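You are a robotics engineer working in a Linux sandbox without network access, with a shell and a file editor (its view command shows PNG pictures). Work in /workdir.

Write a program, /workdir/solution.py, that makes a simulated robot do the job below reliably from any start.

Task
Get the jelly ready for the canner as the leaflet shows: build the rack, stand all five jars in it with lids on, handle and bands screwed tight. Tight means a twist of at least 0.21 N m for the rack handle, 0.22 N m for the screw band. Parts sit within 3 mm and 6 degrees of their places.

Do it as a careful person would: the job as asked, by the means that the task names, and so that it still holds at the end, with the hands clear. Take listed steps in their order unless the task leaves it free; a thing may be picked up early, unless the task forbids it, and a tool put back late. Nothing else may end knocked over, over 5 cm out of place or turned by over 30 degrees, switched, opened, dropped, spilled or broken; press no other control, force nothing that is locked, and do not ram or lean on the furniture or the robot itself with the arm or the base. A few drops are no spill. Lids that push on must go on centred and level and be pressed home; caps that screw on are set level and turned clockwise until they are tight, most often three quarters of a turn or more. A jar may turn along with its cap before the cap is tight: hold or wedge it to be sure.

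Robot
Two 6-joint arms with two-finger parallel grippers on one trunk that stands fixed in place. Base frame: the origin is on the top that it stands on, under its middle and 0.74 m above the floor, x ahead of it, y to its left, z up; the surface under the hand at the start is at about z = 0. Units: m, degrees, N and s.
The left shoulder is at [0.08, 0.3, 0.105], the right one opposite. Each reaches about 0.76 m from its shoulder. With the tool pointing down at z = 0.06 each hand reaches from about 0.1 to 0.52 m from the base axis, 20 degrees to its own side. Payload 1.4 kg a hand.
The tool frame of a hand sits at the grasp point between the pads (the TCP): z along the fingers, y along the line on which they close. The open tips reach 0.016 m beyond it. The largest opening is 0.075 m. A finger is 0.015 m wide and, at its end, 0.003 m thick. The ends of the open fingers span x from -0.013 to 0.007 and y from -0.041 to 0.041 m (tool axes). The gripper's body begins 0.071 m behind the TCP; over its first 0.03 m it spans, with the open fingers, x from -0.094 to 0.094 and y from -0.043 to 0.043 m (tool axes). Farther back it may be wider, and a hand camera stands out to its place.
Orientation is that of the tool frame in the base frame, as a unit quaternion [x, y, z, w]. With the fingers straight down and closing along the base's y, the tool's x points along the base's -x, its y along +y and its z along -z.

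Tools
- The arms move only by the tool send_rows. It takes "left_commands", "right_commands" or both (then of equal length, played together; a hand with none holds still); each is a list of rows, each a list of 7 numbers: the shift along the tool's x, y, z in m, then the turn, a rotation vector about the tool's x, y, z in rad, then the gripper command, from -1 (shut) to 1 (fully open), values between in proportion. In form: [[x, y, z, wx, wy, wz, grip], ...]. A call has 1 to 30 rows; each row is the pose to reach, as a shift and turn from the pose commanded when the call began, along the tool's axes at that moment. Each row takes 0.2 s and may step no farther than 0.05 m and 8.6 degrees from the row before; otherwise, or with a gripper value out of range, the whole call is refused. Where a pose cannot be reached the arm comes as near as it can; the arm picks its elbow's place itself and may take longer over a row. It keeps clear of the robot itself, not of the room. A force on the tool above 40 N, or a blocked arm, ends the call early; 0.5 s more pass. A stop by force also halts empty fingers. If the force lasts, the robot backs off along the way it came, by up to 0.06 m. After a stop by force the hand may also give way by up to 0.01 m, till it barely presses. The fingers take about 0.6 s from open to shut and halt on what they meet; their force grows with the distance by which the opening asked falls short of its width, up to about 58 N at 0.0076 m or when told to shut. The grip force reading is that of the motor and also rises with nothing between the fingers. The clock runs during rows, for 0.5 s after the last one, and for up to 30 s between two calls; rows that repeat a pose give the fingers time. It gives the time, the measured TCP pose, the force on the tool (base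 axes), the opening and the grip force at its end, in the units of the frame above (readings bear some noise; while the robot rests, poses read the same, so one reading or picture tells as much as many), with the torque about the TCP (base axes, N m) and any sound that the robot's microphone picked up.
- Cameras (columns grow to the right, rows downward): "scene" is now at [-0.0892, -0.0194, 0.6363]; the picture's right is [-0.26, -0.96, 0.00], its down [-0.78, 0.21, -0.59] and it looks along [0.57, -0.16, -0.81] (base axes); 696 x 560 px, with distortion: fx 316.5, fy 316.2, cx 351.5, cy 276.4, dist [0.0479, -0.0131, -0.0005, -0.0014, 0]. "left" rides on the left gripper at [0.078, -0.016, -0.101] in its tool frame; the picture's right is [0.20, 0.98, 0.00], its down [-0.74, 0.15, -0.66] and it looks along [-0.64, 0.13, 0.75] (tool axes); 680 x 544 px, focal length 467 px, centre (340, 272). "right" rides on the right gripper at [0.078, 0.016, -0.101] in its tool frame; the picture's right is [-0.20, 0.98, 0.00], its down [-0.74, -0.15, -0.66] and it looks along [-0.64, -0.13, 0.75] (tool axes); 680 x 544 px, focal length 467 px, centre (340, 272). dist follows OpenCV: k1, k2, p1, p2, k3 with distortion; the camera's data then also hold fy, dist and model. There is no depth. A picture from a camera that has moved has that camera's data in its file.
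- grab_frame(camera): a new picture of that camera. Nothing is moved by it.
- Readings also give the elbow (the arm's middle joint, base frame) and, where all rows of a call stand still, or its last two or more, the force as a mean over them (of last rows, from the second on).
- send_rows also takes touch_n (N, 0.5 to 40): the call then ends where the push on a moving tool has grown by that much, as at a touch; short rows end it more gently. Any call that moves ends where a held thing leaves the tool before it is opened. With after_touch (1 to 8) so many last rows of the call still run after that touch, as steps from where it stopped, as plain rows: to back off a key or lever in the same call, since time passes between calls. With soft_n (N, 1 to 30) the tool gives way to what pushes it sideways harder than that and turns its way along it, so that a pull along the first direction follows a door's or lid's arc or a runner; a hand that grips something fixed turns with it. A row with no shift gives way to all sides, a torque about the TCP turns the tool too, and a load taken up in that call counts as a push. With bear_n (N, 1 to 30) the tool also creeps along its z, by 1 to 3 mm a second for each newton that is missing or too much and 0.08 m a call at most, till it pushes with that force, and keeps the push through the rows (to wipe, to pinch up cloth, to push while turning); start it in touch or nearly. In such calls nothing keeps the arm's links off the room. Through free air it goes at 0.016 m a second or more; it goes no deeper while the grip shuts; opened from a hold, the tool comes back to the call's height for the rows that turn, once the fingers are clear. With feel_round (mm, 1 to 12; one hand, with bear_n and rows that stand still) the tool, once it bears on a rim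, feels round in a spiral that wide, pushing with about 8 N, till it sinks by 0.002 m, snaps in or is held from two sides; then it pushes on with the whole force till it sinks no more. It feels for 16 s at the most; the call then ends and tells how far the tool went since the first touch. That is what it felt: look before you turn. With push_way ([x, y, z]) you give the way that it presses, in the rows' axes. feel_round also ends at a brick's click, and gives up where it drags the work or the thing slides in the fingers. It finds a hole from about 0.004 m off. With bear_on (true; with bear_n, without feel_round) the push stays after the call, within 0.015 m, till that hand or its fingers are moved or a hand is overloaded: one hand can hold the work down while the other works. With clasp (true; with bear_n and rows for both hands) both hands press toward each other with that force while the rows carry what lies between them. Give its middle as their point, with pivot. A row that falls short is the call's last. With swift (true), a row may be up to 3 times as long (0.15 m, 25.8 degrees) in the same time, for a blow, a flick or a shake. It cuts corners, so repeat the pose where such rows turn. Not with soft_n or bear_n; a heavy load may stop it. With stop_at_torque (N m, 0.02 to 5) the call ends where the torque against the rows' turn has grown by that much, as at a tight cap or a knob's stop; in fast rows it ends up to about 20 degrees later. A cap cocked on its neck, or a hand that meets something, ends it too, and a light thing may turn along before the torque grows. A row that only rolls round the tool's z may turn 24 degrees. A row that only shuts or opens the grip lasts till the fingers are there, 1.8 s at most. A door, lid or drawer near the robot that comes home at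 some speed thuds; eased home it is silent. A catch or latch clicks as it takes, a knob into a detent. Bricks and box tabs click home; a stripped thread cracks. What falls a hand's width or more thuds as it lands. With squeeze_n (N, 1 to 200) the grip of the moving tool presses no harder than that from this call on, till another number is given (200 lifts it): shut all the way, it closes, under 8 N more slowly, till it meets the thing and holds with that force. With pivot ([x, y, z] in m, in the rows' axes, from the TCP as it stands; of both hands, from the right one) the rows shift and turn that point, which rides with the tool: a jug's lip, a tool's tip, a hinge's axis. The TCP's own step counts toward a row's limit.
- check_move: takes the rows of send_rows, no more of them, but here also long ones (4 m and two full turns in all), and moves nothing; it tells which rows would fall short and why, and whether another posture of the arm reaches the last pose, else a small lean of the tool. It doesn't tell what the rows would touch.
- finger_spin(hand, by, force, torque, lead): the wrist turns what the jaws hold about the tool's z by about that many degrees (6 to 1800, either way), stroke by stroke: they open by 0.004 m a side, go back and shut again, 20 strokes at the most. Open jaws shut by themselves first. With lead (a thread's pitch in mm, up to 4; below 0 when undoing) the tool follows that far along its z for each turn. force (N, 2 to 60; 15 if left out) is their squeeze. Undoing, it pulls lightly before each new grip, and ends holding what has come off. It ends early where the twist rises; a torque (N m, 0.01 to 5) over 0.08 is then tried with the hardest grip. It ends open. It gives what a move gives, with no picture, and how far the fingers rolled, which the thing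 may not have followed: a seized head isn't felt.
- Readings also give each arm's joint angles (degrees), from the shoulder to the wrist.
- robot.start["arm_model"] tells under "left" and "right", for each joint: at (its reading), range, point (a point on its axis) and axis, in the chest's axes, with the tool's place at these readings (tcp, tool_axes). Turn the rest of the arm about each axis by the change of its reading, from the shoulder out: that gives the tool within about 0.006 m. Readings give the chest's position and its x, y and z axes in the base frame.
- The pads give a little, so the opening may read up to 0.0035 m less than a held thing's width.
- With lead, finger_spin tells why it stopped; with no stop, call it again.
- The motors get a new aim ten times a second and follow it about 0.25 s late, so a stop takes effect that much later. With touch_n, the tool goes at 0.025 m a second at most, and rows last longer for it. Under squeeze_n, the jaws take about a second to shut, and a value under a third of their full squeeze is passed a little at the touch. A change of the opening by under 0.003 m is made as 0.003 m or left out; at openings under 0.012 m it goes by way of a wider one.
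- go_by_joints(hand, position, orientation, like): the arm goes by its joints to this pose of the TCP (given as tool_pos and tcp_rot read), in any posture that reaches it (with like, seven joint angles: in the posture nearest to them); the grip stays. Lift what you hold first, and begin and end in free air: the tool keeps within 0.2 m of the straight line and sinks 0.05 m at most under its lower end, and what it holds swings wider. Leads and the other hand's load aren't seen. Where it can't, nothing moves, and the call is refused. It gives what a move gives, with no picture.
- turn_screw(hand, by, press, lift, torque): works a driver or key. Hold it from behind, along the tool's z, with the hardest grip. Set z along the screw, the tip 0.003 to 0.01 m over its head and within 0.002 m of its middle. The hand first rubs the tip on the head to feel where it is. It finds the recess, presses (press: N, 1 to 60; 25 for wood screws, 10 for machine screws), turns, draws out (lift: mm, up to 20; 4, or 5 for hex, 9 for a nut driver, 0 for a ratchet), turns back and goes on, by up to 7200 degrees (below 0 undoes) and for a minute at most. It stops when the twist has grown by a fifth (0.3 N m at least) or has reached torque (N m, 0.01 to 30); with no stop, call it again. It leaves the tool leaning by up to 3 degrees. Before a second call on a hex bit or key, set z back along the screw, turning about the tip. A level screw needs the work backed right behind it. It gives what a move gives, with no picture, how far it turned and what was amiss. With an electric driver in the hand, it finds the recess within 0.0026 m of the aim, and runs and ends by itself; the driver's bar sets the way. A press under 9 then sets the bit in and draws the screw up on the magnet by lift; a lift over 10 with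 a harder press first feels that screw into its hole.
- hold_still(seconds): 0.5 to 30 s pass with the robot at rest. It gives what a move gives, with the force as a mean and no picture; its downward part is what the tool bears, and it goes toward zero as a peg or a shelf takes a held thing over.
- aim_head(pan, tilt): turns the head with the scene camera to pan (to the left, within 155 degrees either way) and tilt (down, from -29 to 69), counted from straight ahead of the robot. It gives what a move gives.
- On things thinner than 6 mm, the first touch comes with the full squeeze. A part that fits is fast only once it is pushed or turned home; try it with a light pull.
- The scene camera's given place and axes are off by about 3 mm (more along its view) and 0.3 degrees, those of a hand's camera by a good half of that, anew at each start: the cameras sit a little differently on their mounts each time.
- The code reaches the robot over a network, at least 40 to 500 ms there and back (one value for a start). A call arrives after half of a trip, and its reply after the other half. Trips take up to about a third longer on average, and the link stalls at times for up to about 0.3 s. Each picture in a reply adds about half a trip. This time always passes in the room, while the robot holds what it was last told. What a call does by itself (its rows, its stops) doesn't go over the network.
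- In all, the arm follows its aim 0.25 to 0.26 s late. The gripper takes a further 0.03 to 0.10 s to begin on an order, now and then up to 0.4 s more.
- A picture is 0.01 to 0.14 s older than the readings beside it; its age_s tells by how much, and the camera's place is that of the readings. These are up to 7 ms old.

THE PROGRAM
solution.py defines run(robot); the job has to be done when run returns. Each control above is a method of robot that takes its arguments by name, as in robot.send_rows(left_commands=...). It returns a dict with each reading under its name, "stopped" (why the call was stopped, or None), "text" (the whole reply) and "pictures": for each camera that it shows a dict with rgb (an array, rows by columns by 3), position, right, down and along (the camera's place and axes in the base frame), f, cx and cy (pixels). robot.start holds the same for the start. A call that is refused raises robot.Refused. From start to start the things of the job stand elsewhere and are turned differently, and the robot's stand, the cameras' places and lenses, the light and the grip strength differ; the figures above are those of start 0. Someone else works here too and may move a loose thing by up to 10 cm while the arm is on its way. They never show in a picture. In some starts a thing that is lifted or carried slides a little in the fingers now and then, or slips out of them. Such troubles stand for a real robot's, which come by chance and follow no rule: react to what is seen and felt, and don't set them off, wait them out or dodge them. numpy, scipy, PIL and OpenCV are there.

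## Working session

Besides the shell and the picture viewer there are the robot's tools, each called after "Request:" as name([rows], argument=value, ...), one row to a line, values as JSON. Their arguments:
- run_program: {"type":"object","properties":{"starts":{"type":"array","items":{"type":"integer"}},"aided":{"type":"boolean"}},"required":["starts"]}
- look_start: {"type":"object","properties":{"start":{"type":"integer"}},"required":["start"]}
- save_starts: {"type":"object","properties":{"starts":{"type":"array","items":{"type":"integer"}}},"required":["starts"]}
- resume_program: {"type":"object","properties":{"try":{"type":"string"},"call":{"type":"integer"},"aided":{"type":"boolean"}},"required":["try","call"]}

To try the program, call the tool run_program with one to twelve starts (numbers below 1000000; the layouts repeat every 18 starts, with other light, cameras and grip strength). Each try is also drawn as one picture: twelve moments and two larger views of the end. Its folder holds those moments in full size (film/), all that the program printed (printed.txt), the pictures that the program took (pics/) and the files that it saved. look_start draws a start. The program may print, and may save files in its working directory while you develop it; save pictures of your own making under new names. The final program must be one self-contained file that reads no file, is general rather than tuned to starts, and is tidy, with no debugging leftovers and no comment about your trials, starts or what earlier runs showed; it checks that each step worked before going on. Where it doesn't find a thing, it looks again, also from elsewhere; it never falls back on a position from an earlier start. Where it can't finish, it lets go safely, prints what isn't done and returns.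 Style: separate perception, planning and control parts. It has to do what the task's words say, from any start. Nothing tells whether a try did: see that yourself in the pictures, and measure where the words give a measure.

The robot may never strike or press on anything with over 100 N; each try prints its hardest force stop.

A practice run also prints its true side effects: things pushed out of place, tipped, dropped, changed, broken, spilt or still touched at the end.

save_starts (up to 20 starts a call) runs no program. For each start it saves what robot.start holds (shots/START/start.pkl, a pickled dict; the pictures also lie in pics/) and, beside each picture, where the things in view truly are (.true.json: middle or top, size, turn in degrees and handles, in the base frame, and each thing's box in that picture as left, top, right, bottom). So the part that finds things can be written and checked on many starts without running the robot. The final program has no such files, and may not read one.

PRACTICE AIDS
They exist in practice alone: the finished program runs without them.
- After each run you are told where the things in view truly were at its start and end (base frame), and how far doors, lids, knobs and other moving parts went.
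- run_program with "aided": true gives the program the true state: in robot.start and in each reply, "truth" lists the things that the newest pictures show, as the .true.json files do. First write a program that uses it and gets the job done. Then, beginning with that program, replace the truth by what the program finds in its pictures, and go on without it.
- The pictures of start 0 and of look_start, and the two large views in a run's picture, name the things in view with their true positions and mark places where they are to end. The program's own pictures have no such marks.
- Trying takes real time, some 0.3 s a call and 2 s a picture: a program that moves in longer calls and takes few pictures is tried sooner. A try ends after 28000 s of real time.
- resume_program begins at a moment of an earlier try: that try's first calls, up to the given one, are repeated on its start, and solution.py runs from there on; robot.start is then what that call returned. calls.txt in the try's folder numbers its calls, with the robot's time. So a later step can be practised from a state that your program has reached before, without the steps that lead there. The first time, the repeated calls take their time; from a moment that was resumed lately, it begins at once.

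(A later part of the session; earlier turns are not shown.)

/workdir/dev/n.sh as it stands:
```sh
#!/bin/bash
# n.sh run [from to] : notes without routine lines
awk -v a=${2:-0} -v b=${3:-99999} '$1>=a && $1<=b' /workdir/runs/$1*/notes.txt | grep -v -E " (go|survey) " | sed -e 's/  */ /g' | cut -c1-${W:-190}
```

Request:
run_program(starts=[170,171,172,173,174,175,176,177,178,179,180,181], aided=true)

```text
start 170: the program ran to its end; ended at 2871 s after 1536 calls; force stops 0; side effects: none; picture: runs/050_start170/film.png
truly, at the start (base frame, m): canning rack plate middle [0.345, 0.257, 0.026], turned -93.0 degrees; rack spacer middle [0.504, 0.241, 0.013], turned -130.0 degrees; jar divider middle [0.393, 0.016, 0.015], turned -100.0 degrees; small jelly jar middle [0.472, 0.653, 0.039], turned -90.0 degrees; flat jar lid middle [0.397, 0.477, 0.019], turned -90.0 degrees; small jelly jar middle [0.472, 0.565, 0.039], turned -90.0 degrees; flat jar lid middle [0.322, 0.653, 0.019], turned -90.0 degrees; small jelly jar middle [0.497, 0.396, 0.031], turned -101.0 degrees; flat jar lid middle [0.322, 0.565, 0.019], turned -90.0 degrees; small jelly jar middle [0.397, 0.653, 0.039], turned -90.0 degrees; flat jar lid middle [0.322, 0.477, 0.019], turned -90.0 degrees; small jelly jar middle [0.397, 0.565, 0.039], turned -90.0 degrees; flat jar lid middle [0.247, 0.653, 0.019], turned -90.0 degrees; rack handle middle [0.495, -0.14, 0.064], turned -87.0 degrees; screw band middle [0.13, 0.478, 0.007], turned -138.0 degrees; screw band middle [0.236, 0.441, 0.015], turned -131.0 degrees
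truly, at the end (base frame, m): canning rack plate middle [0.393, 0.306, 0.026], turned -95.0 degrees; jar divider middle [0.399, 0.305, 0.039], turned -97.0 degrees; small jelly jar middle [0.344, 0.351, 0.037], turned 148.0 degrees; flat jar lid middle [0.405, 0.24, 0.067], turned 172.0 degrees; small jelly jar middle [0.404, 0.24, 0.037], turned -141.0 degrees; flat jar lid middle [0.343, 0.351, 0.067], turned -39.0 degrees; small jelly jar middle [0.333, 0.274, 0.037], turned -29.0 degrees; flat jar lid middle [0.458, 0.298, 0.067], turned 130.0 degrees; small jelly jar middle [0.458, 0.297, 0.037], turned 153.0 degrees; flat jar lid middle [0.42, 0.365, 0.067], turned -136.0 degrees; small jelly jar middle [0.421, 0.365, 0.037], turned -122.0 degrees; flat jar lid middle [0.334, 0.274, 0.067], turned 83.0 degrees; rack handle middle [0.393, 0.306, 0.102], turned -47.0 degrees; screw band middle [0.344, 0.351, 0.064], turned 95.0 degrees; screw band middle [0.421, 0.365, 0.064], turned -152.0 degrees; screw band middle [0.458, 0.297, 0.064], turned 71.0 degrees
Setback: the spacer lies otherwise than it seemed to.
Setback: injected drop.
Setback: the handle has slipped.
Setback: injected drop.
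Setback: the sealed jar doesn't go into its place.
Setback: the left arm was stopped: stopped in row 10 (left hand): the held thing left the tool; the commanded pose is now the measured one.
The rack is built and all five jars are sealed.
t=2870 calls=1536 pics=310 real=5247 cpu=339

start 171: the program ran to its end; ended at 2853 s after 1680 calls; force stops 0; side effects: none; picture: runs/050_start171/film.png
truly, at the start (base frame, m): canning rack plate middle [0.303, -0.149, 0.026], turned -80.0 degrees; rack spacer middle [0.456, -0.262, 0.009], turned -5.0 degrees; jar divider middle [0.406, -0.425, 0.015], turned -90.0 degrees; small jelly jar middle [0.469, 0.273, 0.039], turned -79.0 degrees; flat jar lid middle [0.397, 0.077, 0.019], turned -90.0 degrees; small jelly jar middle [0.526, 0.159, 0.036], turned -31.0 degrees; flat jar lid middle [0.322, 0.253, 0.019], turned -90.0 degrees; small jelly jar middle [0.474, -0.036, 0.031], turned 99.0 degrees; flat jar lid middle [0.322, 0.165, 0.019], turned -90.0 degrees; small jelly jar middle [0.397, 0.253, 0.039], turned -90.0 degrees; flat jar lid middle [0.322, 0.077, 0.019], turned -90.0 degrees; small jelly jar middle [0.397, 0.165, 0.039], turned -90.0 degrees; flat jar lid middle [0.247, 0.253, 0.019], turned -90.0 degrees; rack handle middle [0.332, -0.557, 0.018], turned -153.0 degrees; screw band middle [0.103, 0.109, 0.007], turned -139.0 degrees; screw band middle [0.203, 0.034, 0.011], turned -82.0 degrees
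truly, at the end (base frame, m): canning rack plate middle [0.297, -0.134, 0.026], turned -96.0 degrees; rack spacer middle [0.297, -0.133, 0.019], turned -49.0 degrees; jar divider middle [0.3, -0.128, 0.039], turned -24.0 degrees; small jelly jar middle [0.364, -0.14, 0.037], turned -175.0 degrees; flat jar lid middle [0.238, -0.168, 0.067], turned -161.0 degrees; small jelly jar middle [0.239, -0.168, 0.037], turned -49.0 degrees; flat jar lid middle [0.364, -0.141, 0.067], turned 149.0 degrees; small jelly jar middle [0.311, -0.197, 0.037], turned -147.0 degrees; flat jar lid middle [0.248, -0.089, 0.067], turned 82.0 degrees; small jelly jar middle [0.249, -0.088, 0.037], turned 83.0 degrees; flat jar lid middle [0.324, -0.074, 0.067], turned -99.0 degrees; small jelly jar middle [0.323, -0.074, 0.037], turned 100.0 degrees; flat jar lid middle [0.312, -0.197, 0.067], turned -157.0 degrees; rack handle middle [0.297, -0.134, 0.102], turned 163.0 degrees; screw band middle [0.364, -0.14, 0.064], turned 89.0 degrees; screw band middle [0.249, -0.088, 0.064], turned 120.0 degrees
Setback: injected drop.
Setback: injected drop.
Setback: the band has swivelled in the fingers.
Setback: the band has swivelled in the fingers.
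Setback: the band is not where it was.
Setback: the band lies otherwise than it seemed to.
The rack is built and all five jars are sealed.
t=2853 calls=1680 pics=347 real=5194 cpu=352

start 172: the program ran to its end; ended at 2005 s after 1235 calls; force stops 0; side effects: none; picture: runs/050_start172/film.png
truly, at the start (base frame, m): canning rack plate middle [0.382, -0.161, 0.026], turned -93.0 degrees; rack spacer middle [0.439, -0.304, 0.013], turned 128.0 degrees; jar divider middle [0.406, -0.475, 0.015], turned -90.0 degrees; small jelly jar middle [0.472, 0.203, 0.039], turned -90.0 degrees; flat jar lid middle [0.397, 0.027, 0.019], turned -90.0 degrees; small jelly jar middle [0.488, 0.087, 0.039], turned -66.0 degrees; flat jar lid middle [0.322, 0.203, 0.019], turned -90.0 degrees; small jelly jar middle [0.488, -0.004, 0.039], turned -159.0 degrees; flat jar lid middle [0.322, 0.115, 0.019], turned -90.0 degrees; small jelly jar middle [0.397, 0.203, 0.039], turned -90.0 degrees; flat jar lid middle [0.322, 0.027, 0.019], turned -90.0 degrees; small jelly jar middle [0.397, 0.115, 0.039], turned -90.0 degrees; flat jar lid middle [0.247, 0.203, 0.019], turned -90.0 degrees; rack handle middle [0.39, -0.629, 0.013], turned -91.0 degrees; screw band middle [0.045, 0.137, 0.007], turned 159.0 degrees; screw band middle [0.123, 0.035, 0.007], turned 126.0 degrees
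truly, at the end (base frame, m): canning rack plate middle [0.373, -0.149, 0.026], turned -103.0 degrees; rack spacer middle [0.374, -0.149, 0.019], turned 140.0 degrees; jar divider middle [0.377, -0.143, 0.039], turned -31.0 degrees; small jelly jar middle [0.439, -0.163, 0.037], turned 57.0 degrees; flat jar lid middle [0.408, -0.092, 0.067], turned 130.0 degrees; small jelly jar middle [0.314, -0.174, 0.037], turned -96.0 degrees; small jelly jar middle [0.408, -0.091, 0.037], turned 44.0 degrees; flat jar lid middle [0.38, -0.214, 0.067], turned -122.0 degrees; small jelly jar middle [0.381, -0.214, 0.037], turned -90.0 degrees; flat jar lid middle [0.332, -0.098, 0.067], turned -162.0 degrees; small jelly jar middle [0.331, -0.098, 0.037], turned -153.0 degrees; flat jar lid middle [0.314, -0.175, 0.067], turned -163.0 degrees; rack handle middle [0.373, -0.149, 0.102], turned -162.0 degrees; screw band middle [0.314, -0.174, 0.064], turned 115.0 degrees; screw band middle [0.331, -0.098, 0.064], turned 9.0 degrees; screw band middle [0.408, -0.091, 0.064], turned -140.0 degrees
Setback: injected drop.
The rack is built and all five jars are sealed.
t=2005 calls=1235 pics=246 real=3715 cpu=166

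start 173: the program ran to its end; ended at 2565 s after 1457 calls; force stops 0; side effects: none; picture: runs/050_start173/film.png
truly, at the start (base frame, m): canning rack plate middle [0.347, -0.164, 0.026], turned -94.0 degrees; rack spacer middle [0.471, -0.304, 0.013], turned -176.0 degrees; jar divider middle [0.406, -0.475, 0.015], turned -90.0 degrees; small jelly jar middle [0.472, 0.203, 0.039], turned -90.0 degrees; flat jar lid middle [0.397, 0.027, 0.019], turned -90.0 degrees; small jelly jar middle [0.505, 0.107, 0.039], turned -84.0 degrees; flat jar lid middle [0.322, 0.203, 0.019], turned -90.0 degrees; small jelly jar middle [0.502, 0.017, 0.039], turned 89.0 degrees; flat jar lid middle [0.322, 0.115, 0.019], turned -90.0 degrees; small jelly jar middle [0.397, 0.203, 0.039], turned -90.0 degrees; flat jar lid middle [0.322, 0.027, 0.019], turned -90.0 degrees; small jelly jar middle [0.397, 0.115, 0.039], turned -90.0 degrees; flat jar lid middle [0.247, 0.203, 0.019], turned -90.0 degrees; rack handle middle [0.42, -0.627, 0.013], turned -103.0 degrees; screw band middle [0.122, 0.028, 0.007], turned -136.0 degrees; screw band middle [0.252, 0.132, 0.015], turned 130.0 degrees
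truly, at the end (base frame, m): canning rack plate middle [0.346, -0.164, 0.026], turned -95.0 degrees; rack spacer middle [0.346, -0.164, 0.019], turned -147.0 degrees; jar divider middle [0.348, -0.158, 0.039], turned -23.0 degrees; small jelly jar middle [0.413, -0.169, 0.037], turned 170.0 degrees; flat jar lid middle [0.413, -0.17, 0.067], turned 102.0 degrees; small jelly jar middle [0.372, -0.102, 0.037], turned 145.0 degrees; flat jar lid middle [0.361, -0.227, 0.067], turned -131.0 degrees; small jelly jar middle [0.288, -0.198, 0.037], turned 51.0 degrees; flat jar lid middle [0.296, -0.12, 0.067], turned 49.0 degrees; small jelly jar middle [0.361, -0.227, 0.037], turned -96.0 degrees; flat jar lid middle [0.372, -0.103, 0.067], turned 164.0 degrees; small jelly jar middle [0.296, -0.119, 0.037], turned -82.0 degrees; flat jar lid middle [0.288, -0.199, 0.067], turned 178.0 degrees; rack handle middle [0.346, -0.164, 0.102], turned -142.0 degrees; screw band middle [0.361, -0.227, 0.064], turned -11.0 degrees; screw band middle [0.288, -0.198, 0.064], turned -47.0 degrees
Setback: the spacer lies otherwise than it seemed to.
Setback: injected drop.
Setback: injected drop.
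Setback: injected drop.
The rack is built and all five jars are sealed.
t=2565 calls=1457 pics=300 real=4620 cpu=303

start 174: the program ran to its end; ended at 2653 s after 1466 calls; force stops 0; side effects: none; picture: runs/050_start174/film.png
truly, at the start (base frame, m): canning rack plate middle [0.3, 0.02, 0.026], turned -90.0 degrees; rack spacer middle [0.452, 0.012, 0.013], turned 37.0 degrees; jar divider middle [0.356, -0.275, 0.015], turned -90.0 degrees; small jelly jar middle [0.422, 0.403, 0.039], turned -90.0 degrees; flat jar lid middle [0.347, 0.227, 0.019], turned -90.0 degrees; small jelly jar middle [0.422, 0.315, 0.039], turned -90.0 degrees; flat jar lid middle [0.272, 0.403, 0.019], turned -90.0 degrees; small jelly jar middle [0.435, 0.201, 0.039], turned -62.0 degrees; flat jar lid middle [0.272, 0.315, 0.019], turned -90.0 degrees; small jelly jar middle [0.347, 0.403, 0.039], turned -90.0 degrees; flat jar lid middle [0.272, 0.227, 0.019], turned -90.0 degrees; small jelly jar middle [0.347, 0.315, 0.039], turned -90.0 degrees; rack handle middle [0.421, -0.41, 0.018], turned -83.0 degrees; screw band middle [0.153, 0.278, 0.013], turned -61.0 degrees; screw band middle [0.182, 0.195, 0.015], turned 57.0 degrees; screw band middle [0.102, -0.154, 0.007], turned -113.0 degrees
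truly, at the end (base frame, m): canning rack plate middle [0.303, 0.025, 0.026], turned -92.0 degrees; rack spacer middle [0.303, 0.025, 0.019], turned 33.0 degrees; jar divider middle [0.305, 0.031, 0.039], turned -20.0 degrees; small jelly jar middle [0.252, 0.067, 0.037], turned 32.0 degrees; flat jar lid middle [0.247, -0.013, 0.067], turned 110.0 degrees; small jelly jar middle [0.32, -0.04, 0.037], turned 172.0 degrees; flat jar lid middle [0.252, 0.066, 0.067], turned 50.0 degrees; small jelly jar middle [0.37, 0.022, 0.037], turned -169.0 degrees; flat jar lid middle [0.37, 0.022, 0.067], turned 156.0 degrees; small jelly jar middle [0.328, 0.087, 0.037], turned -110.0 degrees; flat jar lid middle [0.321, -0.04, 0.067], turned 163.0 degrees; small jelly jar middle [0.247, -0.012, 0.037], turned 113.0 degrees; flat jar lid middle [0.328, 0.087, 0.067], turned -83.0 degrees; rack handle middle [0.303, 0.025, 0.102], turned -75.0 degrees; screw band middle [0.37, 0.022, 0.064], turned -155.0 degrees; screw band middle [0.247, -0.012, 0.064], turned 170.0 degrees
Setback: the spacer lies otherwise than it seemed to.
Setback: the jar is not where it was.
Setback: the jar lies otherwise than it seemed to.
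Setback: the jar lies otherwise than it seemed to.
Setback: injected drop.
Setback: the lid doesn't sit well.
Setback: the hand doesn't get to the band.
Setback: injected drop.
Setback: injected drop.
The rack is built and all five jars are sealed.
t=2653 calls=1465 pics=300 real=4664 cpu=329

start 175: the program ran to its end; ended at 2390 s after 1386 calls; force stops 0; side effects: none; picture: runs/050_start175/film.png
truly, at the start (base frame, m): canning rack plate middle [0.35, -0.13, 0.026], turned -90.0 degrees; rack spacer middle [0.493, -0.05, 0.013], turned 115.0 degrees; jar divider middle [0.406, -0.425, 0.015], turned -90.0 degrees; small jelly jar middle [0.523, 0.265, 0.037], turned -10.0 degrees; flat jar lid middle [0.397, 0.077, 0.019], turned -90.0 degrees; small jelly jar middle [0.472, 0.165, 0.039], turned -90.0 degrees; flat jar lid middle [0.322, 0.253, 0.019], turned -90.0 degrees; small jelly jar middle [0.466, 0.033, 0.039], turned -5.0 degrees; flat jar lid middle [0.322, 0.165, 0.019], turned -90.0 degrees; small jelly jar middle [0.389, 0.237, 0.039], turned 161.0 degrees; flat jar lid middle [0.322, 0.077, 0.019], turned -90.0 degrees; small jelly jar middle [0.397, 0.165, 0.039], turned -90.0 degrees; flat jar lid middle [0.247, 0.253, 0.019], turned -90.0 degrees; screw band middle [0.146, 0.02, 0.007], turned -145.0 degrees; screw band middle [0.164, 0.219, 0.007], turned -147.0 degrees; screw band middle [0.247, -0.337, 0.015], turned -90.0 degrees
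truly, at the end (base frame, m): canning rack plate middle [0.349, -0.13, 0.026], turned -91.0 degrees; rack spacer middle [0.35, -0.131, 0.019], turned 109.0 degrees; jar divider middle [0.352, -0.124, 0.039], turned -20.0 degrees; small jelly jar middle [0.417, -0.131, 0.037], turned -173.0 degrees; flat jar lid middle [0.293, -0.167, 0.067], turned -147.0 degrees; small jelly jar middle [0.293, -0.166, 0.037], turned 171.0 degrees; flat jar lid middle [0.417, -0.132, 0.067], turned 109.0 degrees; small jelly jar middle [0.369, -0.192, 0.037], turned -100.0 degrees; flat jar lid middle [0.299, -0.088, 0.067], turned 93.0 degrees; small jelly jar middle [0.298, -0.088, 0.037], turned 64.0 degrees; flat jar lid middle [0.371, -0.067, 0.067], turned -150.0 degrees; small jelly jar middle [0.371, -0.066, 0.037], turned 40.0 degrees; flat jar lid middle [0.368, -0.193, 0.067], turned -170.0 degrees; rack handle middle [0.349, -0.13, 0.102], turned 147.0 degrees; screw band middle [0.371, -0.066, 0.064], turned 46.0 degrees; screw band middle [0.293, -0.166, 0.064], turned -168.0 degrees
Setback: injected drop.
Setback: the left arm finds no free way.
Setback: injected drop.
The rack is built and all five jars are sealed.
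t=2390 calls=1386 pics=275 real=4311 cpu=281

start 176: the program ran to its end; ended at 3830 s after 1985 calls; force stops 0; side effects: none; picture: runs/050_start176/film.png
truly, at the start (base frame, m): canning rack plate middle [0.353, -0.119, 0.026], turned 178.0 degrees; rack spacer middle [0.398, -0.267, 0.013], turned -32.0 degrees; jar divider middle [0.406, -0.425, 0.015], turned -90.0 degrees; small jelly jar middle [0.526, 0.253, 0.036], turned 93.0 degrees; flat jar lid middle [0.397, 0.077, 0.019], turned -90.0 degrees; small jelly jar middle [0.489, 0.167, 0.039], turned -60.0 degrees; flat jar lid middle [0.322, 0.253, 0.019], turned -90.0 degrees; small jelly jar middle [0.485, 0.061, 0.039], turned -144.0 degrees; flat jar lid middle [0.322, 0.165, 0.019], turned -90.0 degrees; small jelly jar middle [0.383, 0.242, 0.039], turned -92.0 degrees; flat jar lid middle [0.322, 0.077, 0.019], turned -90.0 degrees; small jelly jar middle [0.397, 0.165, 0.039], turned -90.0 degrees; flat jar lid middle [0.247, 0.253, 0.019], turned -90.0 degrees; rack handle middle [0.486, -0.537, 0.064], turned -90.0 degrees; screw band middle [0.087, 0.143, 0.007], turned 47.0 degrees; screw band middle [0.2, 0.1, 0.013], turned -127.0 degrees
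truly, at the end (base frame, m): canning rack plate middle [0.348, -0.113, 0.026], turned 170.0 degrees; rack spacer middle [0.347, -0.112, 0.019], turned -16.0 degrees; jar divider middle [0.352, -0.108, 0.039], turned -47.0 degrees; small jelly jar middle [0.335, -0.177, 0.037], turned -149.0 degrees; flat jar lid middle [0.282, -0.122, 0.067], turned 177.0 degrees; small jelly jar middle [0.407, -0.144, 0.037], turned 96.0 degrees; flat jar lid middle [0.406, -0.145, 0.067], turned 165.0 degrees; small jelly jar middle [0.281, -0.122, 0.037], turned 175.0 degrees; flat jar lid middle [0.32, -0.053, 0.067], turned 45.0 degrees; small jelly jar middle [0.32, -0.053, 0.037], turned 126.0 degrees; flat jar lid middle [0.396, -0.067, 0.067], turned 104.0 degrees; small jelly jar middle [0.396, -0.066, 0.037], turned 33.0 degrees; flat jar lid middle [0.335, -0.177, 0.067], turned 171.0 degrees; rack handle middle [0.348, -0.113, 0.102], turned -48.0 degrees; screw band middle [0.281, -0.122, 0.064], turned 89.0 degrees; screw band middle [0.335, -0.177, 0.064], turned -35.0 degrees
Setback: the handle is not where it was.
Setback: injected drop.
Setback: the left arm finds no free way.
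Setback: no jar is within reach.
Setback: no jar is within reach.
Setback: no jar is within reach.
Setback: no jar is within reach.
Setback: no jar is within reach.
Setback: the jar lies otherwise than it seemed to.
Setback: injected drop.
Setback: no jar is within reach.
Setback: the fingers missed the jar.
Setback: the fingers missed the jar.
Setback: the left arm was stopped: stopped in row 1 (left hand): the held thing left the tool; the commanded pose is now the measured one.
Setback: the jar lies otherwise than it seemed to.
Setback: injected drop.
The rack is built and all five jars are sealed.
t=3830 calls=1985 pics=483 real=6028 cpu=632

start 177: the program ran to its end; ended at 3205 s after 1522 calls; force stops 0; side effects: none; picture: runs/050_start177/film.png
truly, at the start (base frame, m): canning rack plate middle [0.322, 0.055, 0.026], turned -107.0 degrees; rack spacer middle [0.496, 0.069, 0.013], turned -45.0 degrees; jar divider middle [0.406, -0.225, 0.015], turned -90.0 degrees; small jelly jar middle [0.493, 0.461, 0.039], turned -79.0 degrees; flat jar lid middle [0.399, 0.279, 0.019], turned -90.0 degrees; small jelly jar middle [0.492, 0.356, 0.039], turned -69.0 degrees; flat jar lid middle [0.324, 0.454, 0.019], turned -90.0 degrees; small jelly jar middle [0.474, 0.279, 0.039], turned -90.0 degrees; flat jar lid middle [0.324, 0.366, 0.019], turned -90.0 degrees; small jelly jar middle [0.399, 0.455, 0.039], turned -90.0 degrees; flat jar lid middle [0.324, 0.278, 0.019], turned -90.0 degrees; small jelly jar middle [0.399, 0.367, 0.039], turned -90.0 degrees; flat jar lid middle [0.249, 0.454, 0.019], turned -90.0 degrees; rack handle middle [0.486, -0.337, 0.064], turned -90.0 degrees; screw band middle [0.202, 0.374, 0.013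], turned -79.0 degrees; screw band middle [0.216, 0.236, 0.012], turned -133.0 degrees
truly, at the end (base frame, m): canning rack plate middle [0.331, 0.065, 0.026], turned -114.0 degrees; jar divider middle [0.335, 0.07, 0.039], turned -42.0 degrees; small jelly jar middle [0.299, 0.123, 0.037], turned -165.0 degrees; flat jar lid middle [0.268, 0.053, 0.067], turned 108.0 degrees; small jelly jar middle [0.324, -0.001, 0.037], turned -159.0 degrees; flat jar lid middle [0.3, 0.122, 0.067], turned -22.0 degrees; small jelly jar middle [0.391, 0.038, 0.037], turned -63.0 degrees; flat jar lid middle [0.374, 0.116, 0.067], turned -157.0 degrees; small jelly jar middle [0.374, 0.115, 0.037], turned -1.0 degrees; flat jar lid middle [0.325, -0.001, 0.067], turned 162.0 degrees; small jelly jar middle [0.268, 0.052, 0.037], turned 42.0 degrees; flat jar lid middle [0.39, 0.038, 0.067], turned 34.0 degrees; rack handle middle [0.331, 0.065, 0.102], turned -81.0 degrees; screw band middle [0.268, 0.052, 0.064], turned -57.0 degrees; screw band middle [0.374, 0.115, 0.064], turned 136.0 degrees; screw band middle [0.391, 0.038, 0.064], turned -161.0 degrees
Setback: injected drop.
Setback: the left arm was stopped: stopped in row 6 (left hand): the held thing left the tool; the commanded pose is now the measured one.
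Setback: injected drop.
Setback: the left arm was stopped: stopped in row 5 (left hand): the held thing left the tool; the commanded pose is now the measured one.
Setback: the left arm was stopped: stopped in row 4 (left hand): the held thing left the tool; the commanded pose is now the measured one.
Setback: the left arm was stopped: stopped in row 8 (left hand): the held thing left the tool; the commanded pose is now the measured one.
Setback: the left arm was stopped: stopped in row 7 (left hand): the held thing left the tool; the commanded pose is now the measured one.
Setback: the left arm was stopped: stopped in row 7 (left hand): the held thing left the tool; the commanded pose is now the measured one.
The rack is built and all five jars are sealed.
t=3205 calls=1522 pics=325 real=5349 cpu=395

start 178: the program ran to its end; ended at 2376 s after 1337 calls; force stops 0; side effects: none; picture: runs/050_start178/film.png
truly, at the start (base frame, m): canning rack plate middle [0.35, 0.17, 0.026], turned -90.0 degrees; rack spacer middle [0.301, 0.026, 0.013], turned -109.0 degrees; jar divider middle [0.406, -0.125, 0.015], turned -90.0 degrees; small jelly jar middle [0.472, 0.553, 0.039], turned -90.0 degrees; flat jar lid middle [0.397, 0.377, 0.019], turned -90.0 degrees; small jelly jar middle [0.472, 0.465, 0.039], turned -90.0 degrees; flat jar lid middle [0.322, 0.553, 0.019], turned -90.0 degrees; small jelly jar middle [0.499, 0.087, 0.031], turned 178.0 degrees; flat jar lid middle [0.322, 0.465, 0.019], turned -90.0 degrees; small jelly jar middle [0.397, 0.553, 0.039], turned -90.0 degrees; flat jar lid middle [0.322, 0.377, 0.019], turned -90.0 degrees; small jelly jar middle [0.397, 0.465, 0.039], turned -90.0 degrees; flat jar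 lid middle [0.247, 0.553, 0.019], turned -90.0 degrees; rack handle middle [0.357, -0.264, 0.016], turned -64.0 degrees; screw band middle [0.132, 0.484, 0.007], turned 119.0 degrees; screw band middle [0.237, 0.418, 0.015], turned 106.0 degrees
truly, at the end (base frame, m): canning rack plate middle [0.352, 0.172, 0.026], turned -95.0 degrees; jar divider middle [0.358, 0.172, 0.039], turned -95.0 degrees; small jelly jar middle [0.301, 0.217, 0.037], turned -176.0 degrees; flat jar lid middle [0.377, 0.233, 0.067], turned -146.0 degrees; small jelly jar middle [0.293, 0.137, 0.037], turned -102.0 degrees; flat jar lid middle [0.294, 0.138, 0.067], turned -145.0 degrees; small jelly jar middle [0.416, 0.168, 0.037], turned 95.0 degrees; flat jar lid middle [0.366, 0.109, 0.067], turned 109.0 degrees; small jelly jar middle [0.377, 0.234, 0.037], turned 38.0 degrees; flat jar lid middle [0.415, 0.167, 0.067], turned -39.0 degrees; small jelly jar middle [0.365, 0.109, 0.037], turned 58.0 degrees; flat jar lid middle [0.302, 0.217, 0.067], turned -4.0 degrees; rack handle middle [0.352, 0.172, 0.102], turned -85.0 degrees; screw band middle [0.416, 0.168, 0.064], turned 47.0 degrees; screw band middle [0.365, 0.109, 0.064], turned -131.0 degrees; screw band middle [0.377, 0.234, 0.064], turned -143.0 degrees
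Setback: injected drop.
Setback: injected drop.
Setback: a pose is out of the right arm's reach.
Setback: injected drop.
The rack is built and all five jars are sealed.
t=2376 calls=1337 pics=270 real=4241 cpu=275

start 179: the program ran to its end; ended at 2585 s after 1459 calls; force stops 0; side effects: none; picture: runs/050_start179/film.png
truly, at the start (base frame, m): canning rack plate middle [0.35, -0.13, 0.026], turned -90.0 degrees; rack spacer middle [0.496, -0.211, 0.013], turned -93.0 degrees; jar divider middle [0.391, -0.404, 0.015], turned -49.0 degrees; small jelly jar middle [0.472, 0.253, 0.039], turned -90.0 degrees; flat jar lid middle [0.397, 0.077, 0.019], turned -90.0 degrees; small jelly jar middle [0.472, 0.165, 0.039], turned -90.0 degrees; flat jar lid middle [0.322, 0.253, 0.019], turned -90.0 degrees; small jelly jar middle [0.472, 0.077, 0.039], turned -90.0 degrees; flat jar lid middle [0.322, 0.165, 0.019], turned -90.0 degrees; small jelly jar middle [0.397, 0.253, 0.039], turned -90.0 degrees; flat jar lid middle [0.322, 0.077, 0.019], turned -90.0 degrees; small jelly jar middle [0.397, 0.165, 0.039], turned -90.0 degrees; flat jar lid middle [0.247, 0.253, 0.019], turned -90.0 degrees; rack handle middle [0.637, -0.484, 0.013], turned -65.0 degrees; screw band middle [0.191, 0.169, 0.011], turned -36.0 degrees; screw band middle [0.222, 0.026, 0.012], turned 133.0 degrees
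truly, at the end (base frame, m): canning rack plate middle [0.346, -0.127, 0.026], turned -96.0 degrees; rack spacer middle [0.347, -0.127, 0.019], turned -160.0 degrees; jar divider middle [0.349, -0.121, 0.039], turned -25.0 degrees; small jelly jar middle [0.36, -0.191, 0.037], turned 69.0 degrees; flat jar lid middle [0.36, -0.191, 0.067], turned 14.0 degrees; small jelly jar middle [0.413, -0.134, 0.037], turned 99.0 degrees; flat jar lid middle [0.413, -0.135, 0.067], turned 55.0 degrees; small jelly jar middle [0.287, -0.16, 0.037], turned -149.0 degrees; flat jar lid middle [0.298, -0.082, 0.067], turned 62.0 degrees; small jelly jar middle [0.297, -0.081, 0.037], turned 146.0 degrees; flat jar lid middle [0.374, -0.067, 0.067], turned 164.0 degrees; small jelly jar middle [0.374, -0.066, 0.037], turned 33.0 degrees; flat jar lid middle [0.287, -0.161, 0.067], turned 101.0 degrees; rack handle middle [0.346, -0.127, 0.102], turned -104.0 degrees; screw band middle [0.374, -0.066, 0.064], turned 153.0 degrees; screw band middle [0.297, -0.081, 0.064], turned 32.0 degrees
Setback: the spacer lies otherwise than it seemed to.
Setback: injected drop.
Setback: injected drop.
Setback: the place for the sealed jar is out of reach.
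The rack is built and all five jars are sealed.
t=2585 calls=1459 pics=291 real=4733 cpu=229

start 180: the program ran to its end; ended at 3309 s after 1489 calls; force stops 0; side effects: none; picture: runs/050_start180/film.png
truly, at the start (base frame, m): canning rack plate middle [0.323, -0.193, 0.026], turned 8.0 degrees; rack spacer middle [0.484, -0.102, 0.013], turned -142.0 degrees; jar divider middle [0.406, -0.475, 0.015], turned -90.0 degrees; small jelly jar middle [0.472, 0.203, 0.039], turned -90.0 degrees; flat jar lid middle [0.397, 0.027, 0.019], turned -90.0 degrees; small jelly jar middle [0.472, 0.115, 0.039], turned -90.0 degrees; flat jar lid middle [0.322, 0.203, 0.019], turned -90.0 degrees; small jelly jar middle [0.495, 0.01, 0.039], turned 158.0 degrees; flat jar lid middle [0.322, 0.115, 0.019], turned -90.0 degrees; small jelly jar middle [0.397, 0.203, 0.039], turned -90.0 degrees; flat jar lid middle [0.322, 0.027, 0.019], turned -90.0 degrees; small jelly jar middle [0.397, 0.115, 0.039], turned -90.0 degrees; flat jar lid middle [0.247, 0.203, 0.019], turned -90.0 degrees; screw band middle [0.141, 0.092, 0.007], turned 70.0 degrees; screw band middle [0.147, 0.004, 0.007], turned -56.0 degrees; screw band middle [0.254, -0.546, 0.015], turned 3.0 degrees
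truly, at the end (base frame, m): canning rack plate middle [0.323, -0.193, 0.026], turned 8.0 degrees; rack spacer middle [0.322, -0.192, 0.019], turned -126.0 degrees; jar divider middle [0.328, -0.19, 0.039], turned -65.0 degrees; small jelly jar middle [0.382, -0.164, 0.037], turned 151.0 degrees; flat jar lid middle [0.382, -0.165, 0.067], turned -163.0 degrees; small jelly jar middle [0.257, -0.179, 0.037], turned -138.0 degrees; flat jar lid middle [0.332, -0.276, 0.008], turned -75.0 degrees; small jelly jar middle [0.292, -0.251, 0.037], turned -142.0 degrees; flat jar lid middle [0.314, -0.126, 0.067], turned 158.0 degrees; small jelly jar middle [0.368, -0.24, 0.037], turned 175.0 degrees; flat jar lid middle [0.367, -0.24, 0.067], turned -76.0 degrees; small jelly jar middle [0.314, -0.126, 0.037], turned -141.0 degrees; flat jar lid middle [0.258, -0.179, 0.067], turned 119.0 degrees; rack handle middle [0.323, -0.193, 0.102], turned 153.0 degrees; screw band middle [0.257, -0.179, 0.064], turned -13.0 degrees; screw band middle [0.314, -0.126, 0.064], turned 171.0 degrees
Setback: the divider is not where it was.
Setback: the divider doesn't sit well.
Setback: injected drop.
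Setback: the right arm was stopped: stopped in row 7 (right hand): the held thing left the tool; the commanded pose is now the measured one.
Setback: the lid is not where it was.
Setback: no lid is within reach.
Setback: no lid is within reach.
Setback: the lid lies otherwise than it seemed to.
Setback: the lid is not where it was.
Setback: no lid is within reach.
Setback: the fingers missed the lid.
Setback: the fingers missed the lid.
Setback: the fingers missed the lid.
Setback: the lid is not where it was.
Setback: the lid is not where it was.
Not done: 1 lid(s) not in the rack; 1 band(s) not in the rack.
t=3309 calls=1489 pics=358 real=5272 cpu=667

start 181: the program ran to its end; ended at 2449 s after 1440 calls; force stops 0; side effects: none; picture: runs/050_start181/film.png
truly, at the start (base frame, m): canning rack plate middle [0.372, 0.178, 0.026], turned -161.0 degrees; rack spacer middle [0.378, 0.031, 0.009], turned -1.0 degrees; jar divider middle [0.406, -0.125, 0.015], turned -90.0 degrees; small jelly jar middle [0.505, 0.567, 0.039], turned 130.0 degrees; flat jar lid middle [0.397, 0.377, 0.019], turned -90.0 degrees; small jelly jar middle [0.486, 0.477, 0.039], turned 59.0 degrees; flat jar lid middle [0.322, 0.553, 0.019], turned -90.0 degrees; small jelly jar middle [0.472, 0.377, 0.039], turned -90.0 degrees; flat jar lid middle [0.322, 0.465, 0.019], turned -90.0 degrees; small jelly jar middle [0.397, 0.553, 0.039], turned -90.0 degrees; flat jar lid middle [0.322, 0.377, 0.019], turned -90.0 degrees; small jelly jar middle [0.397, 0.465, 0.039], turned -90.0 degrees; flat jar lid middle [0.247, 0.553, 0.019], turned -90.0 degrees; rack handle middle [0.433, -0.268, 0.016], turned -108.0 degrees; screw band middle [0.25, 0.431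, 0.015], turned 164.0 degrees; screw band middle [0.254, 0.352, 0.015], turned -176.0 degrees
truly, at the end (base frame, m): canning rack plate middle [0.378, 0.185, 0.026], turned -172.0 degrees; jar divider middle [0.384, 0.185, 0.039], turned -100.0 degrees; small jelly jar middle [0.33, 0.234, 0.037], turned 50.0 degrees; flat jar lid middle [0.386, 0.12, 0.067], turned 151.0 degrees; small jelly jar middle [0.319, 0.156, 0.037], turned 112.0 degrees; flat jar lid middle [0.331, 0.235, 0.067], turned 3.0 degrees; small jelly jar middle [0.385, 0.12, 0.037], turned 175.0 degrees; flat jar lid middle [0.411, 0.245, 0.067], turned 108.0 degrees; small jelly jar middle [0.441, 0.173, 0.037], turned 132.0 degrees; flat jar lid middle [0.32, 0.157, 0.067], turned 173.0 degrees; small jelly jar middle [0.41, 0.244, 0.037], turned -124.0 degrees; flat jar lid middle [0.442, 0.173, 0.067], turned -101.0 degrees; rack handle middle [0.378, 0.185, 0.102], turned -178.0 degrees; screw band middle [0.41, 0.244, 0.064], turned 3.0 degrees; screw band middle [0.385, 0.12, 0.064], turned -21.0 degrees; screw band middle [0.441, 0.173, 0.064], turned -167.0 degrees
Setback: injected drop.
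Setback: no room to put the lid down.
Setback: injected drop.
Setback: injected drop.
The rack is built and all five jars are sealed.
t=2449 calls=1440 pics=288 real=4463 cpu=320
```

```bash
cd /workdir; W=200 dev/n.sh 050_start180 | grep -E "SETBACK|INJECT|HOP|DRAG|TURN OVER|fallen|on lid|dragged|locate lid|SOUND|shut w" | awk '/INJECT|left the tool/{f=1} f' | awk '/HOP lid/{g=1} g' | grep -v -E "HOP (band|jar)|width=(4[6-9]|5)" | cut -c1-200 | head -90
```

```text
 1027 #526 p122 HOP lid right grip0 lean-0 from (328,26,19.0 t0) to 4 (370,-240,68.0 t0) cost 0.3 q[ 45 40 -18 -22 0 65]
 1035 #529 p123 locate lid fit=0.83 (326,26,17.6 t0) moved=(-2.3 0.6 -1.4|0.2 0.3 -0.0) T[lid -4,+1 z17 y-90 t0]
 1037 #531 p124 locate lid fit=0.86 (326,26,17.3 t0) moved=(0.2 -0.0 -0.3|0.3 0.3 0.0) T[lid -4,+1 z17 y-90 t0]
 1041 #533 p124 shut width=42.80 miss=(-0.3 -0.5 0.2|0.1 0.1 -0.1) moved=(-1.3 0.4 -3.1|-0.1 0.2 0.1)
 1045 #536 p124 shut width=42.90 miss=(0.4 0.0 0.3|0.0 -0.0 -0.1) moved=(0.0 0.1 0.5|0.0 -0.1 0.2)
 1065 #552 p127 HOP lid right grip0 lean10 from (403,26,19.0 t0) to 0 (384,-164,68.0 t0) cost 0.3 q[ 43 50 -36 -24 1 3]
 1070 #554 p128 locate lid fit=0.87 (402,27,18.0 t0) moved=(-1.5 0.6 -1.0|-0.0 0.1 0.0) T[lid -5,+0 z17 y-90 t0]
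 1071 #556 p129 locate lid fit=0.89 (402,26,18.3 t0) moved=(0.4 -0.8 0.3|0.1 -0.1 0.0) T[lid -5,+1 z17 y-90 t0]
 1075 #558 p129 shut width=42.50 miss=(0.6 0.7 0.5|0.3 -0.1 -0.1) moved=(-0.3 -0.6 -2.7|-0.1 0.1 -0.1)
 1079 #561 p129 shut width=42.70 miss=(0.1 -0.3 -0.2|0.1 0.1 -0.2) moved=(0.0 0.0 -0.0|-0.1 -0.0 0.1)
 1096 #573 p132 HOP lid right grip0 lean-10 from (328,114,19.0 t0) to 1 (316,-127,68.0 t0) cost 1.6 q[ 65 48 -29 -21 10 -105]
 1103 #575 p133 locate lid fit=0.89 (326,114,17.3 t0) moved=(-2.2 -0.0 -1.7|-0.4 -0.3 -0.0) T[lid -4,+1 z17 y-90 t0]
 1104 #577 p134 locate lid fit=0.88 (326,115,17.2 t0) moved=(0.2 0.6 -0.1|-0.3 -0.0 -0.0) T[lid -4,+0 z17 y-90 t0]
 1108 #579 p134 shut width=42.30 miss=(-1.3 -0.4 -0.8|-0.1 0.2 0.3) moved=(0.5 -0.1 -0.5|-0.1 -0.0 -0.0)
 1142 #604 p138 HOP lid right grip0 lean30 from (253,202,19.0 t0) to 2 (262,-181,68.0 t0) cost 3.0 q[ 69 43 -21 -52 -1 -1]
 1146 #606 p139 locate lid fit=0.78 (252,203,18.2 t0) moved=(-1.0 0.4 -0.8|-0.0 -0.0 -0.0) T[lid -5,+0 z17 y-90 t0]
 1147 #608 p140 locate lid fit=0.78 (252,203,17.8 t0) moved=(0.2 0.5 -0.4|0.1 -0.1 -0.0) T[lid -5,-0 z17 y-90 t0]
 1151 #610 p140 shut width=42.90 miss=(-0.4 -0.5 0.6|0.1 0.3 -0.4) moved=(-0.4 0.2 0.1|-0.0 -0.0 0.1)
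 1171 #622 p143 HOP lid right grip0 lean30 from (328,203,19.0 t0) to 3 (293,-250,68.0 t0) cost 3.7 q[ 62 52 -37 -45 1 2]
 1176 #624 p144 locate lid fit=0.85 (327,203,17.8 t0) moved=(-1.2 0.2 -1.2|-0.2 -0.0 0.0) T[lid -5,+0 z17 y-90 t0]
 1178 #626 p145 locate lid fit=0.81 (328,202,18.0 t0) moved=(1.3 -0.8 0.2|-0.2 -0.1 0.0) T[lid -6,+1 z17 y-90 t0]
 1182 #628 p145 shut width=42.50 miss=(-0.7 -0.1 -0.6|-0.2 0.2 0.1) moved=(0.7 1.9 1.1|0.4 -0.3 0.2)
 1198 #634 p145 SETBACK the right arm was stopped: stopped in row 7 (right hand): the held thing left the tool; the commanded pose is now the measured one send:2368 < follow:2398 < follow:3406 < drive
 1215 #640 p147 HOP lid right grip0 lean-0 from (293,-250,68.0 t0) to 3 (294,-250,68.0 t0) cost 4.0 q[ 3 -2 26 -25 0 57]
 1245 #643 p148 locate lid fit=0.51 (303,-269,10.7 t0) moved=(10.1 -19.0 -57.3|0.2 0.0 -0.0) T[lid +25,+15 z33 y-99 t44]
 1245 #643 p148 SETBACK the lid is not where it was take:2609 < install:3067 < attempt:3274
 1315 #661 p155 fallen lid spot=[117.7 447.6 3.0] (144,427,10.6 t144) fit=0.40 share=0.76 over=False T[lid +169,-555 z66 y-171 t0]
 1315 #661 p155 fallen lid spot=[79.7 285.6 3.0] (70,284,0.3 t11) fit=0.48 share=0.96 over=False T[lid +243,-412 z66 y-171 t0]
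 1315 #661 p155 fallen lid spot=[87.7 340.6 15.0] (86,348,11.6 t175) fit=0.35 share=0.94 over=False T[lid +227,-476 z66 y-171 t0]
 1406 #696 p168 fallen lid spot=[563.0 10.8 3.0] (545,-19,13.2 t127) fit=0.50 share=0.94 over=False T[lid -162,-146 z66 y-125 t0]
 1406 #696 p168 fallen lid spot=[704.0 13.8 11.0] (720,18,16.4 t31) fit=0.63 share=0.92 over=False T[lid -337,-183 z66 y-125 t0]
 1433 #698 p168 SETBACK no lid is within reach install:3063 < attempt:3274
 1497 #713 p174 fallen lid spot=[115.3 449.8 3.0] (112,459,-1.0 t179) fit=0.40 share=0.58 over=False T[lid +201,-587 z66 y-171 t0]
 1497 #713 p174 fallen lid spot=[159.3 449.8 3.0] (158,455,-0.4 t1) fit=0.48 share=0.39 over=False T[lid +155,-583 z66 y-171 t0]
 1497 #713 p174 fallen lid spot=[151.3 240.8 79.0] (151,241,79.5 t175) fit=0.39 share=0.74 over=False T[lid +163,-369 z66 y-171 t0]
 1546 #728 p179 fallen lid spot=[65.4 -288.6 11.0] (67,-275,18.1 t77) fit=0.35 share=0.98 over=False T[lid +194,+95 z66 y-174 t0]
 1590 #747 p187 fallen lid spot=[565.9 10.1 3.0] (560,9,2.6 t20) fit=0.36 share=0.94 over=False T[lid -177,-174 z66 y-125 t0]
 1590 #747 p187 fallen lid spot=[702.9 14.1 11.0] (716,17,18.0 t146) fit=0.63 share=0.92 over=False T[lid -333,-182 z66 y-125 t0]
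 1618 #749 p187 SETBACK no lid is within reach install:3063 < attempt:3274
 1682 #764 p193 fallen lid spot=[160.1 450.1 3.0] (159,453,6.2 t161) fit=0.44 share=0.53 over=False T[lid +154,-581 z66 y-171 t0]
 1682 #764 p193 fallen lid spot=[115.1 450.1 3.0] (117,458,0.2 t176) fit=0.41 share=0.61 over=False T[lid +196,-586 z66 y-171 t0]
 1682 #764 p193 fallen lid spot=[23.1 408.1 3.0] (14,422,4.0 t24) fit=0.59 share=0.84 over=False T[lid +299,-551 z66 y-171 t0]
 1729 #776 p196 fallen lid spot=[-114.1 -324.1 15.0] (-108,-318,17.0 t24) fit=0.60 share=0.83 over=False T[lid +368,+136 z66 y-174 t0]
 1729 #776 p196 fallen lid spot=[-95.1 -312.1 3.0] (-103,-316,1.2 t8) fit=0.62 share=0.94 over=False T[lid +363,+135 z66 y-174 t0]
 1729 #776 p196 fallen lid spot=[-140.1 -340.1 3.0] (-143,-341,4.9 t18) fit=0.63 share=0.82 over=False T[lid +403,+160 z66 y-174 t0]
 1729 #776 p196 fallen lid spot=[-104.1 -232.1 27.0] (-103,-236,27.6 t28) fit=0.59 share=0.94 over=False T[lid +363,+55 z66 y-174 t0]
 1729 #776 p196 fallen lid spot=[-115.1 -236.1 23.0] (-101,-234,25.1 t21) fit=0.59 share=0.94 over=False T[lid +361,+53 z66 y-174 t0]
 1761 #778 p196 DRAG right lean=-30 (-105,-330,15.6 t150) shift=[-30.4 -39.7 0.0] T[lid +363,+135 z66 y-174 t0]
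 1769 #781 p196 on lid tip=[-95.8 -309.8 -2.0] force=[1.7 2.8 0.8] T[lid +363,+135 z66 y-174 t0]
 1773 #782 p196 dragged tip=[-123.9 -352.3 -7.1] force=[0.5 2.6 0.0]
 1808 #797 p202 fallen lid spot=[55.1 407.7 3.0] (55,406,3.2 t4) fit=0.51 share=0.72 over=False T[lid +258,-534 z66 y-171 t0]
 1808 #797 p202 fallen lid spot=[191.1 449.7 3.0] (189,450,7.1 t22) fit=0.45 share=0.72 over=False T[lid +124,-578 z66 y-171 t0]
 1808 #797 p202 fallen lid spot=[81.1 286.7 3.0] (82,284,4.9 t4) fit=0.46 share=0.97 over=False T[lid +231,-412 z66 y-171 t0]
 1808 #797 p202 fallen lid spot=[86.1 219.7 71.0] (84,225,72.7 t90) fit=0.49 share=0.92 over=False T[lid +229,-353 z66 y-171 t0]
 1861 #808 p205 fallen lid spot=[-129.0 -330.0 7.0] (-122,-325,10.7 t154) fit=0.63 share=0.84 over=False T[lid +382,+144 z66 y-174 t0]
 1878 #810 p205 TURN OVER lid right lean=140 (-122,-325,10.7 t154) T[lid +382,+144 z66 y-174 t0]
 1882 #812 p206 locate lid fit=0.25 (-123,-336,1.9 t180) moved=(-1.4 -11.6 -8.8|13.9 -22.6 -0.0) T[lid +383,+155 z66 y-174 t0]
 1882 #812 p206 SETBACK the lid lies otherwise than it seemed to take:2612 < turn_over:3235 < rescue:3219 < install:3060 < attempt:3274
 1894 #818 p209 TURN OVER lid right lean=155 (-123,-336,1.9 t180) T[lid +383,+155 z66 y-174 t0]
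 1930 #821 p210 locate lid fit=0.24 (-104,-347,1.7 t180) moved=(19.0 -11.0 -0.2|-0.0 -0.1 0.0) T[lid +364,+166 z66 y-174 t0]
 1930 #821 p210 SETBACK the lid is not where it was take:2609 < turn_over:3235 < rescue:3219 < install:3060 < attempt:3274
 2771 #1352 p312 fallen lid spot=[497.1 -751.6 47.0] (501,-770,53.2 t148) fit=0.65 share=0.96 over=False T[lid -169,+494 z6 y-75 t0]
 2783 #1353 p312 SETBACK no lid is within reach install:3063 < attempt:3274
 2835 #1370 p320 fallen lid spot=[77.1 285.8 3.0] (77,287,-1.6 t11) fit=0.44 share=0.97 over=False T[lid +237,-414 z65 y158 t0]
 2835 #1370 p320 fallen lid spot=[131.1 446.8 3.0] (139,436,1.3 t21) fit=0.47 share=0.43 over=False T[lid +175,-562 z65 y158 t0]
 2835 #1370 p320 fallen lid spot=[199.1 447.8 3.0] (203,443,-1.5 t161) fit=0.57 share=0.67 over=False T[lid +111,-568 z65 y158 t0]
 2884 #1381 p323 fallen lid spot=[-137.5 -337.3 3.0] (-137,-339,4.3 t17) fit=0.58 share=0.86 over=False T[lid +395,+160 z65 y119 t0]
 2884 #1381 p323 fallen lid spot=[-93.5 -309.3 3.0] (-96,-314,1.1 t7) fit=0.58 share=0.93 over=False T[lid +354,+135 z65 y119 t0]
 2884 #1381 p323 fallen lid spot=[-105.5 -315.3 15.0] (-98,-313,16.5 t171) fit=0.54 share=0.94 over=False T[lid +356,+134 z65 y119 t0]
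 2884 #1381 p323 fallen lid spot=[-0.5 -196.3 71.0] (-19,-206,60.9 t23) fit=0.64 share=0.90 over=False T[lid +278,+27 z65 y119 t0]
 2909 #1383 p323 HOP lid right grip0 lean30 from (-19,-206,60.9 t23) to 3 (293,-250,68.0 t0) cost 12.1 q[140 -35 50 -23 0 -32]
 2926 #1387 p324 locate lid fit=0.32 (-37,-199,62.2 t23) moved=(-17.8 7.4 1.3|-0.2 -0.1 -1.0) T[lid +295,+20 z65 y119 t0]
 2928 #1389 p325 locate lid fit=0.25 (-38,-201,62.6 t23) moved=(-0.9 -2.4 0.4|-0.3 -0.1 -1.6) T[lid +296,+22 z65 y119 t0]
 2934 #1391 p325 shut width=0.00 miss=(-0.0 0.2 1.0|-0.0 0.2 0.2) moved=(-0.2 -0.8 -1.0|-0.3 -0.0 -0.3)
 2934 #1391 p325 SETBACK the fingers missed the lid close_on:2588 < seize:2595 < take:2621 < install:3067 < attempt:3274
 2957 #1399 p328 HOP lid right grip0 lean40 from (-38,-201,62.6 t23) to 3 (294,-249,68.0 t0) cost 7.5 q[132 -36 49 -25 -12 -45]
 2981 #1402 p329 locate lid fit=0.37 (-38,-215,62.7 t23) moved=(-0.2 -14.0 0.1|0.2 0.4 1.2) T[lid +296,+36 z65 y119 t0]
 2983 #1404 p330 locate lid fit=0.33 (-34,-216,60.8 t23) moved=(3.8 -1.0 -1.9|0.0 0.2 0.2) T[lid +293,+37 z65 y119 t0]
 2993 #1409 p330 shut width=0.00 miss=(0.1 -0.2 3.5|0.2 0.2 -0.2) moved=(0.0 0.0 -0.0|-0.0 0.0 -0.0)
 2993 #1409 p330 SETBACK the fingers missed the lid close_on:2588 < seize:2595 < take:2621 < install:3067 < attempt:3274
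 3013 #1416 p333 HOP lid right grip0 lean40 from (-34,-216,60.8 t23) to 3 (294,-250,68.0 t0) cost 13.2 q[135 -40 52 -24 -12 -44]
 3038 #1419 p334 locate lid fit=0.34 (-36,-203,61.2 t23) moved=(-1.6 13.3 0.4|0.0 0.0 0.1) T[lid +294,+24 z65 y119 t0]
 3040 #1421 p335 locate lid fit=0.33 (-33,-204,59.5 t23) moved=(2.6 -0.9 -1.7|-0.0 -0.5 0.0) T[lid +292,+25 z65 y119 t0]
 3046 #1423 p335 shut width=0.00 miss=(0.6 -0.0 -0.4|-0.2 -0.2 -0.1) moved=(0.4 -0.3 -1.4|-0.3 -0.4 -0.2)
 3046 #1423 p335 SETBACK the fingers missed the lid close_on:2588 < seize:2595 < take:2621 < install:3067 < attempt:3274
 3112 #1443 p343 fallen lid spot=[78.3 286.9 3.0] (77,292,-1.4 t4) fit=0.44 share=0.97 over=False T[lid +238,-418 z65 y158 t0]
 3112 #1443 p343 fallen lid spot=[130.3 447.9 3.0] (138,431,8.6 t38) fit=0.42 share=0.76 over=False T[lid +177,-558 z65 y158 t0]
 3159 #1454 p346 fallen lid spot=[-96.7 -311.5 3.0] (-88,-317,5.5 t172) fit=0.59 share=0.91 over=False T[lid +346,+138 z65 y119 t0]
 3159 #1454 p346 fallen lid spot=[-87.7 -353.5 7.0] (-84,-353,11.1 t10) fit=0.62 share=0.93 over=False T[lid +342,+174 z65 y119 t0]
 3179 #1456 p346 HOP lid right grip0 lean-10 from (-84,-353,11.1 t10) to 3 (293,-249,68.0 t0) cost 2.7 q[-144 -18 54 -37 4 -43]
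```

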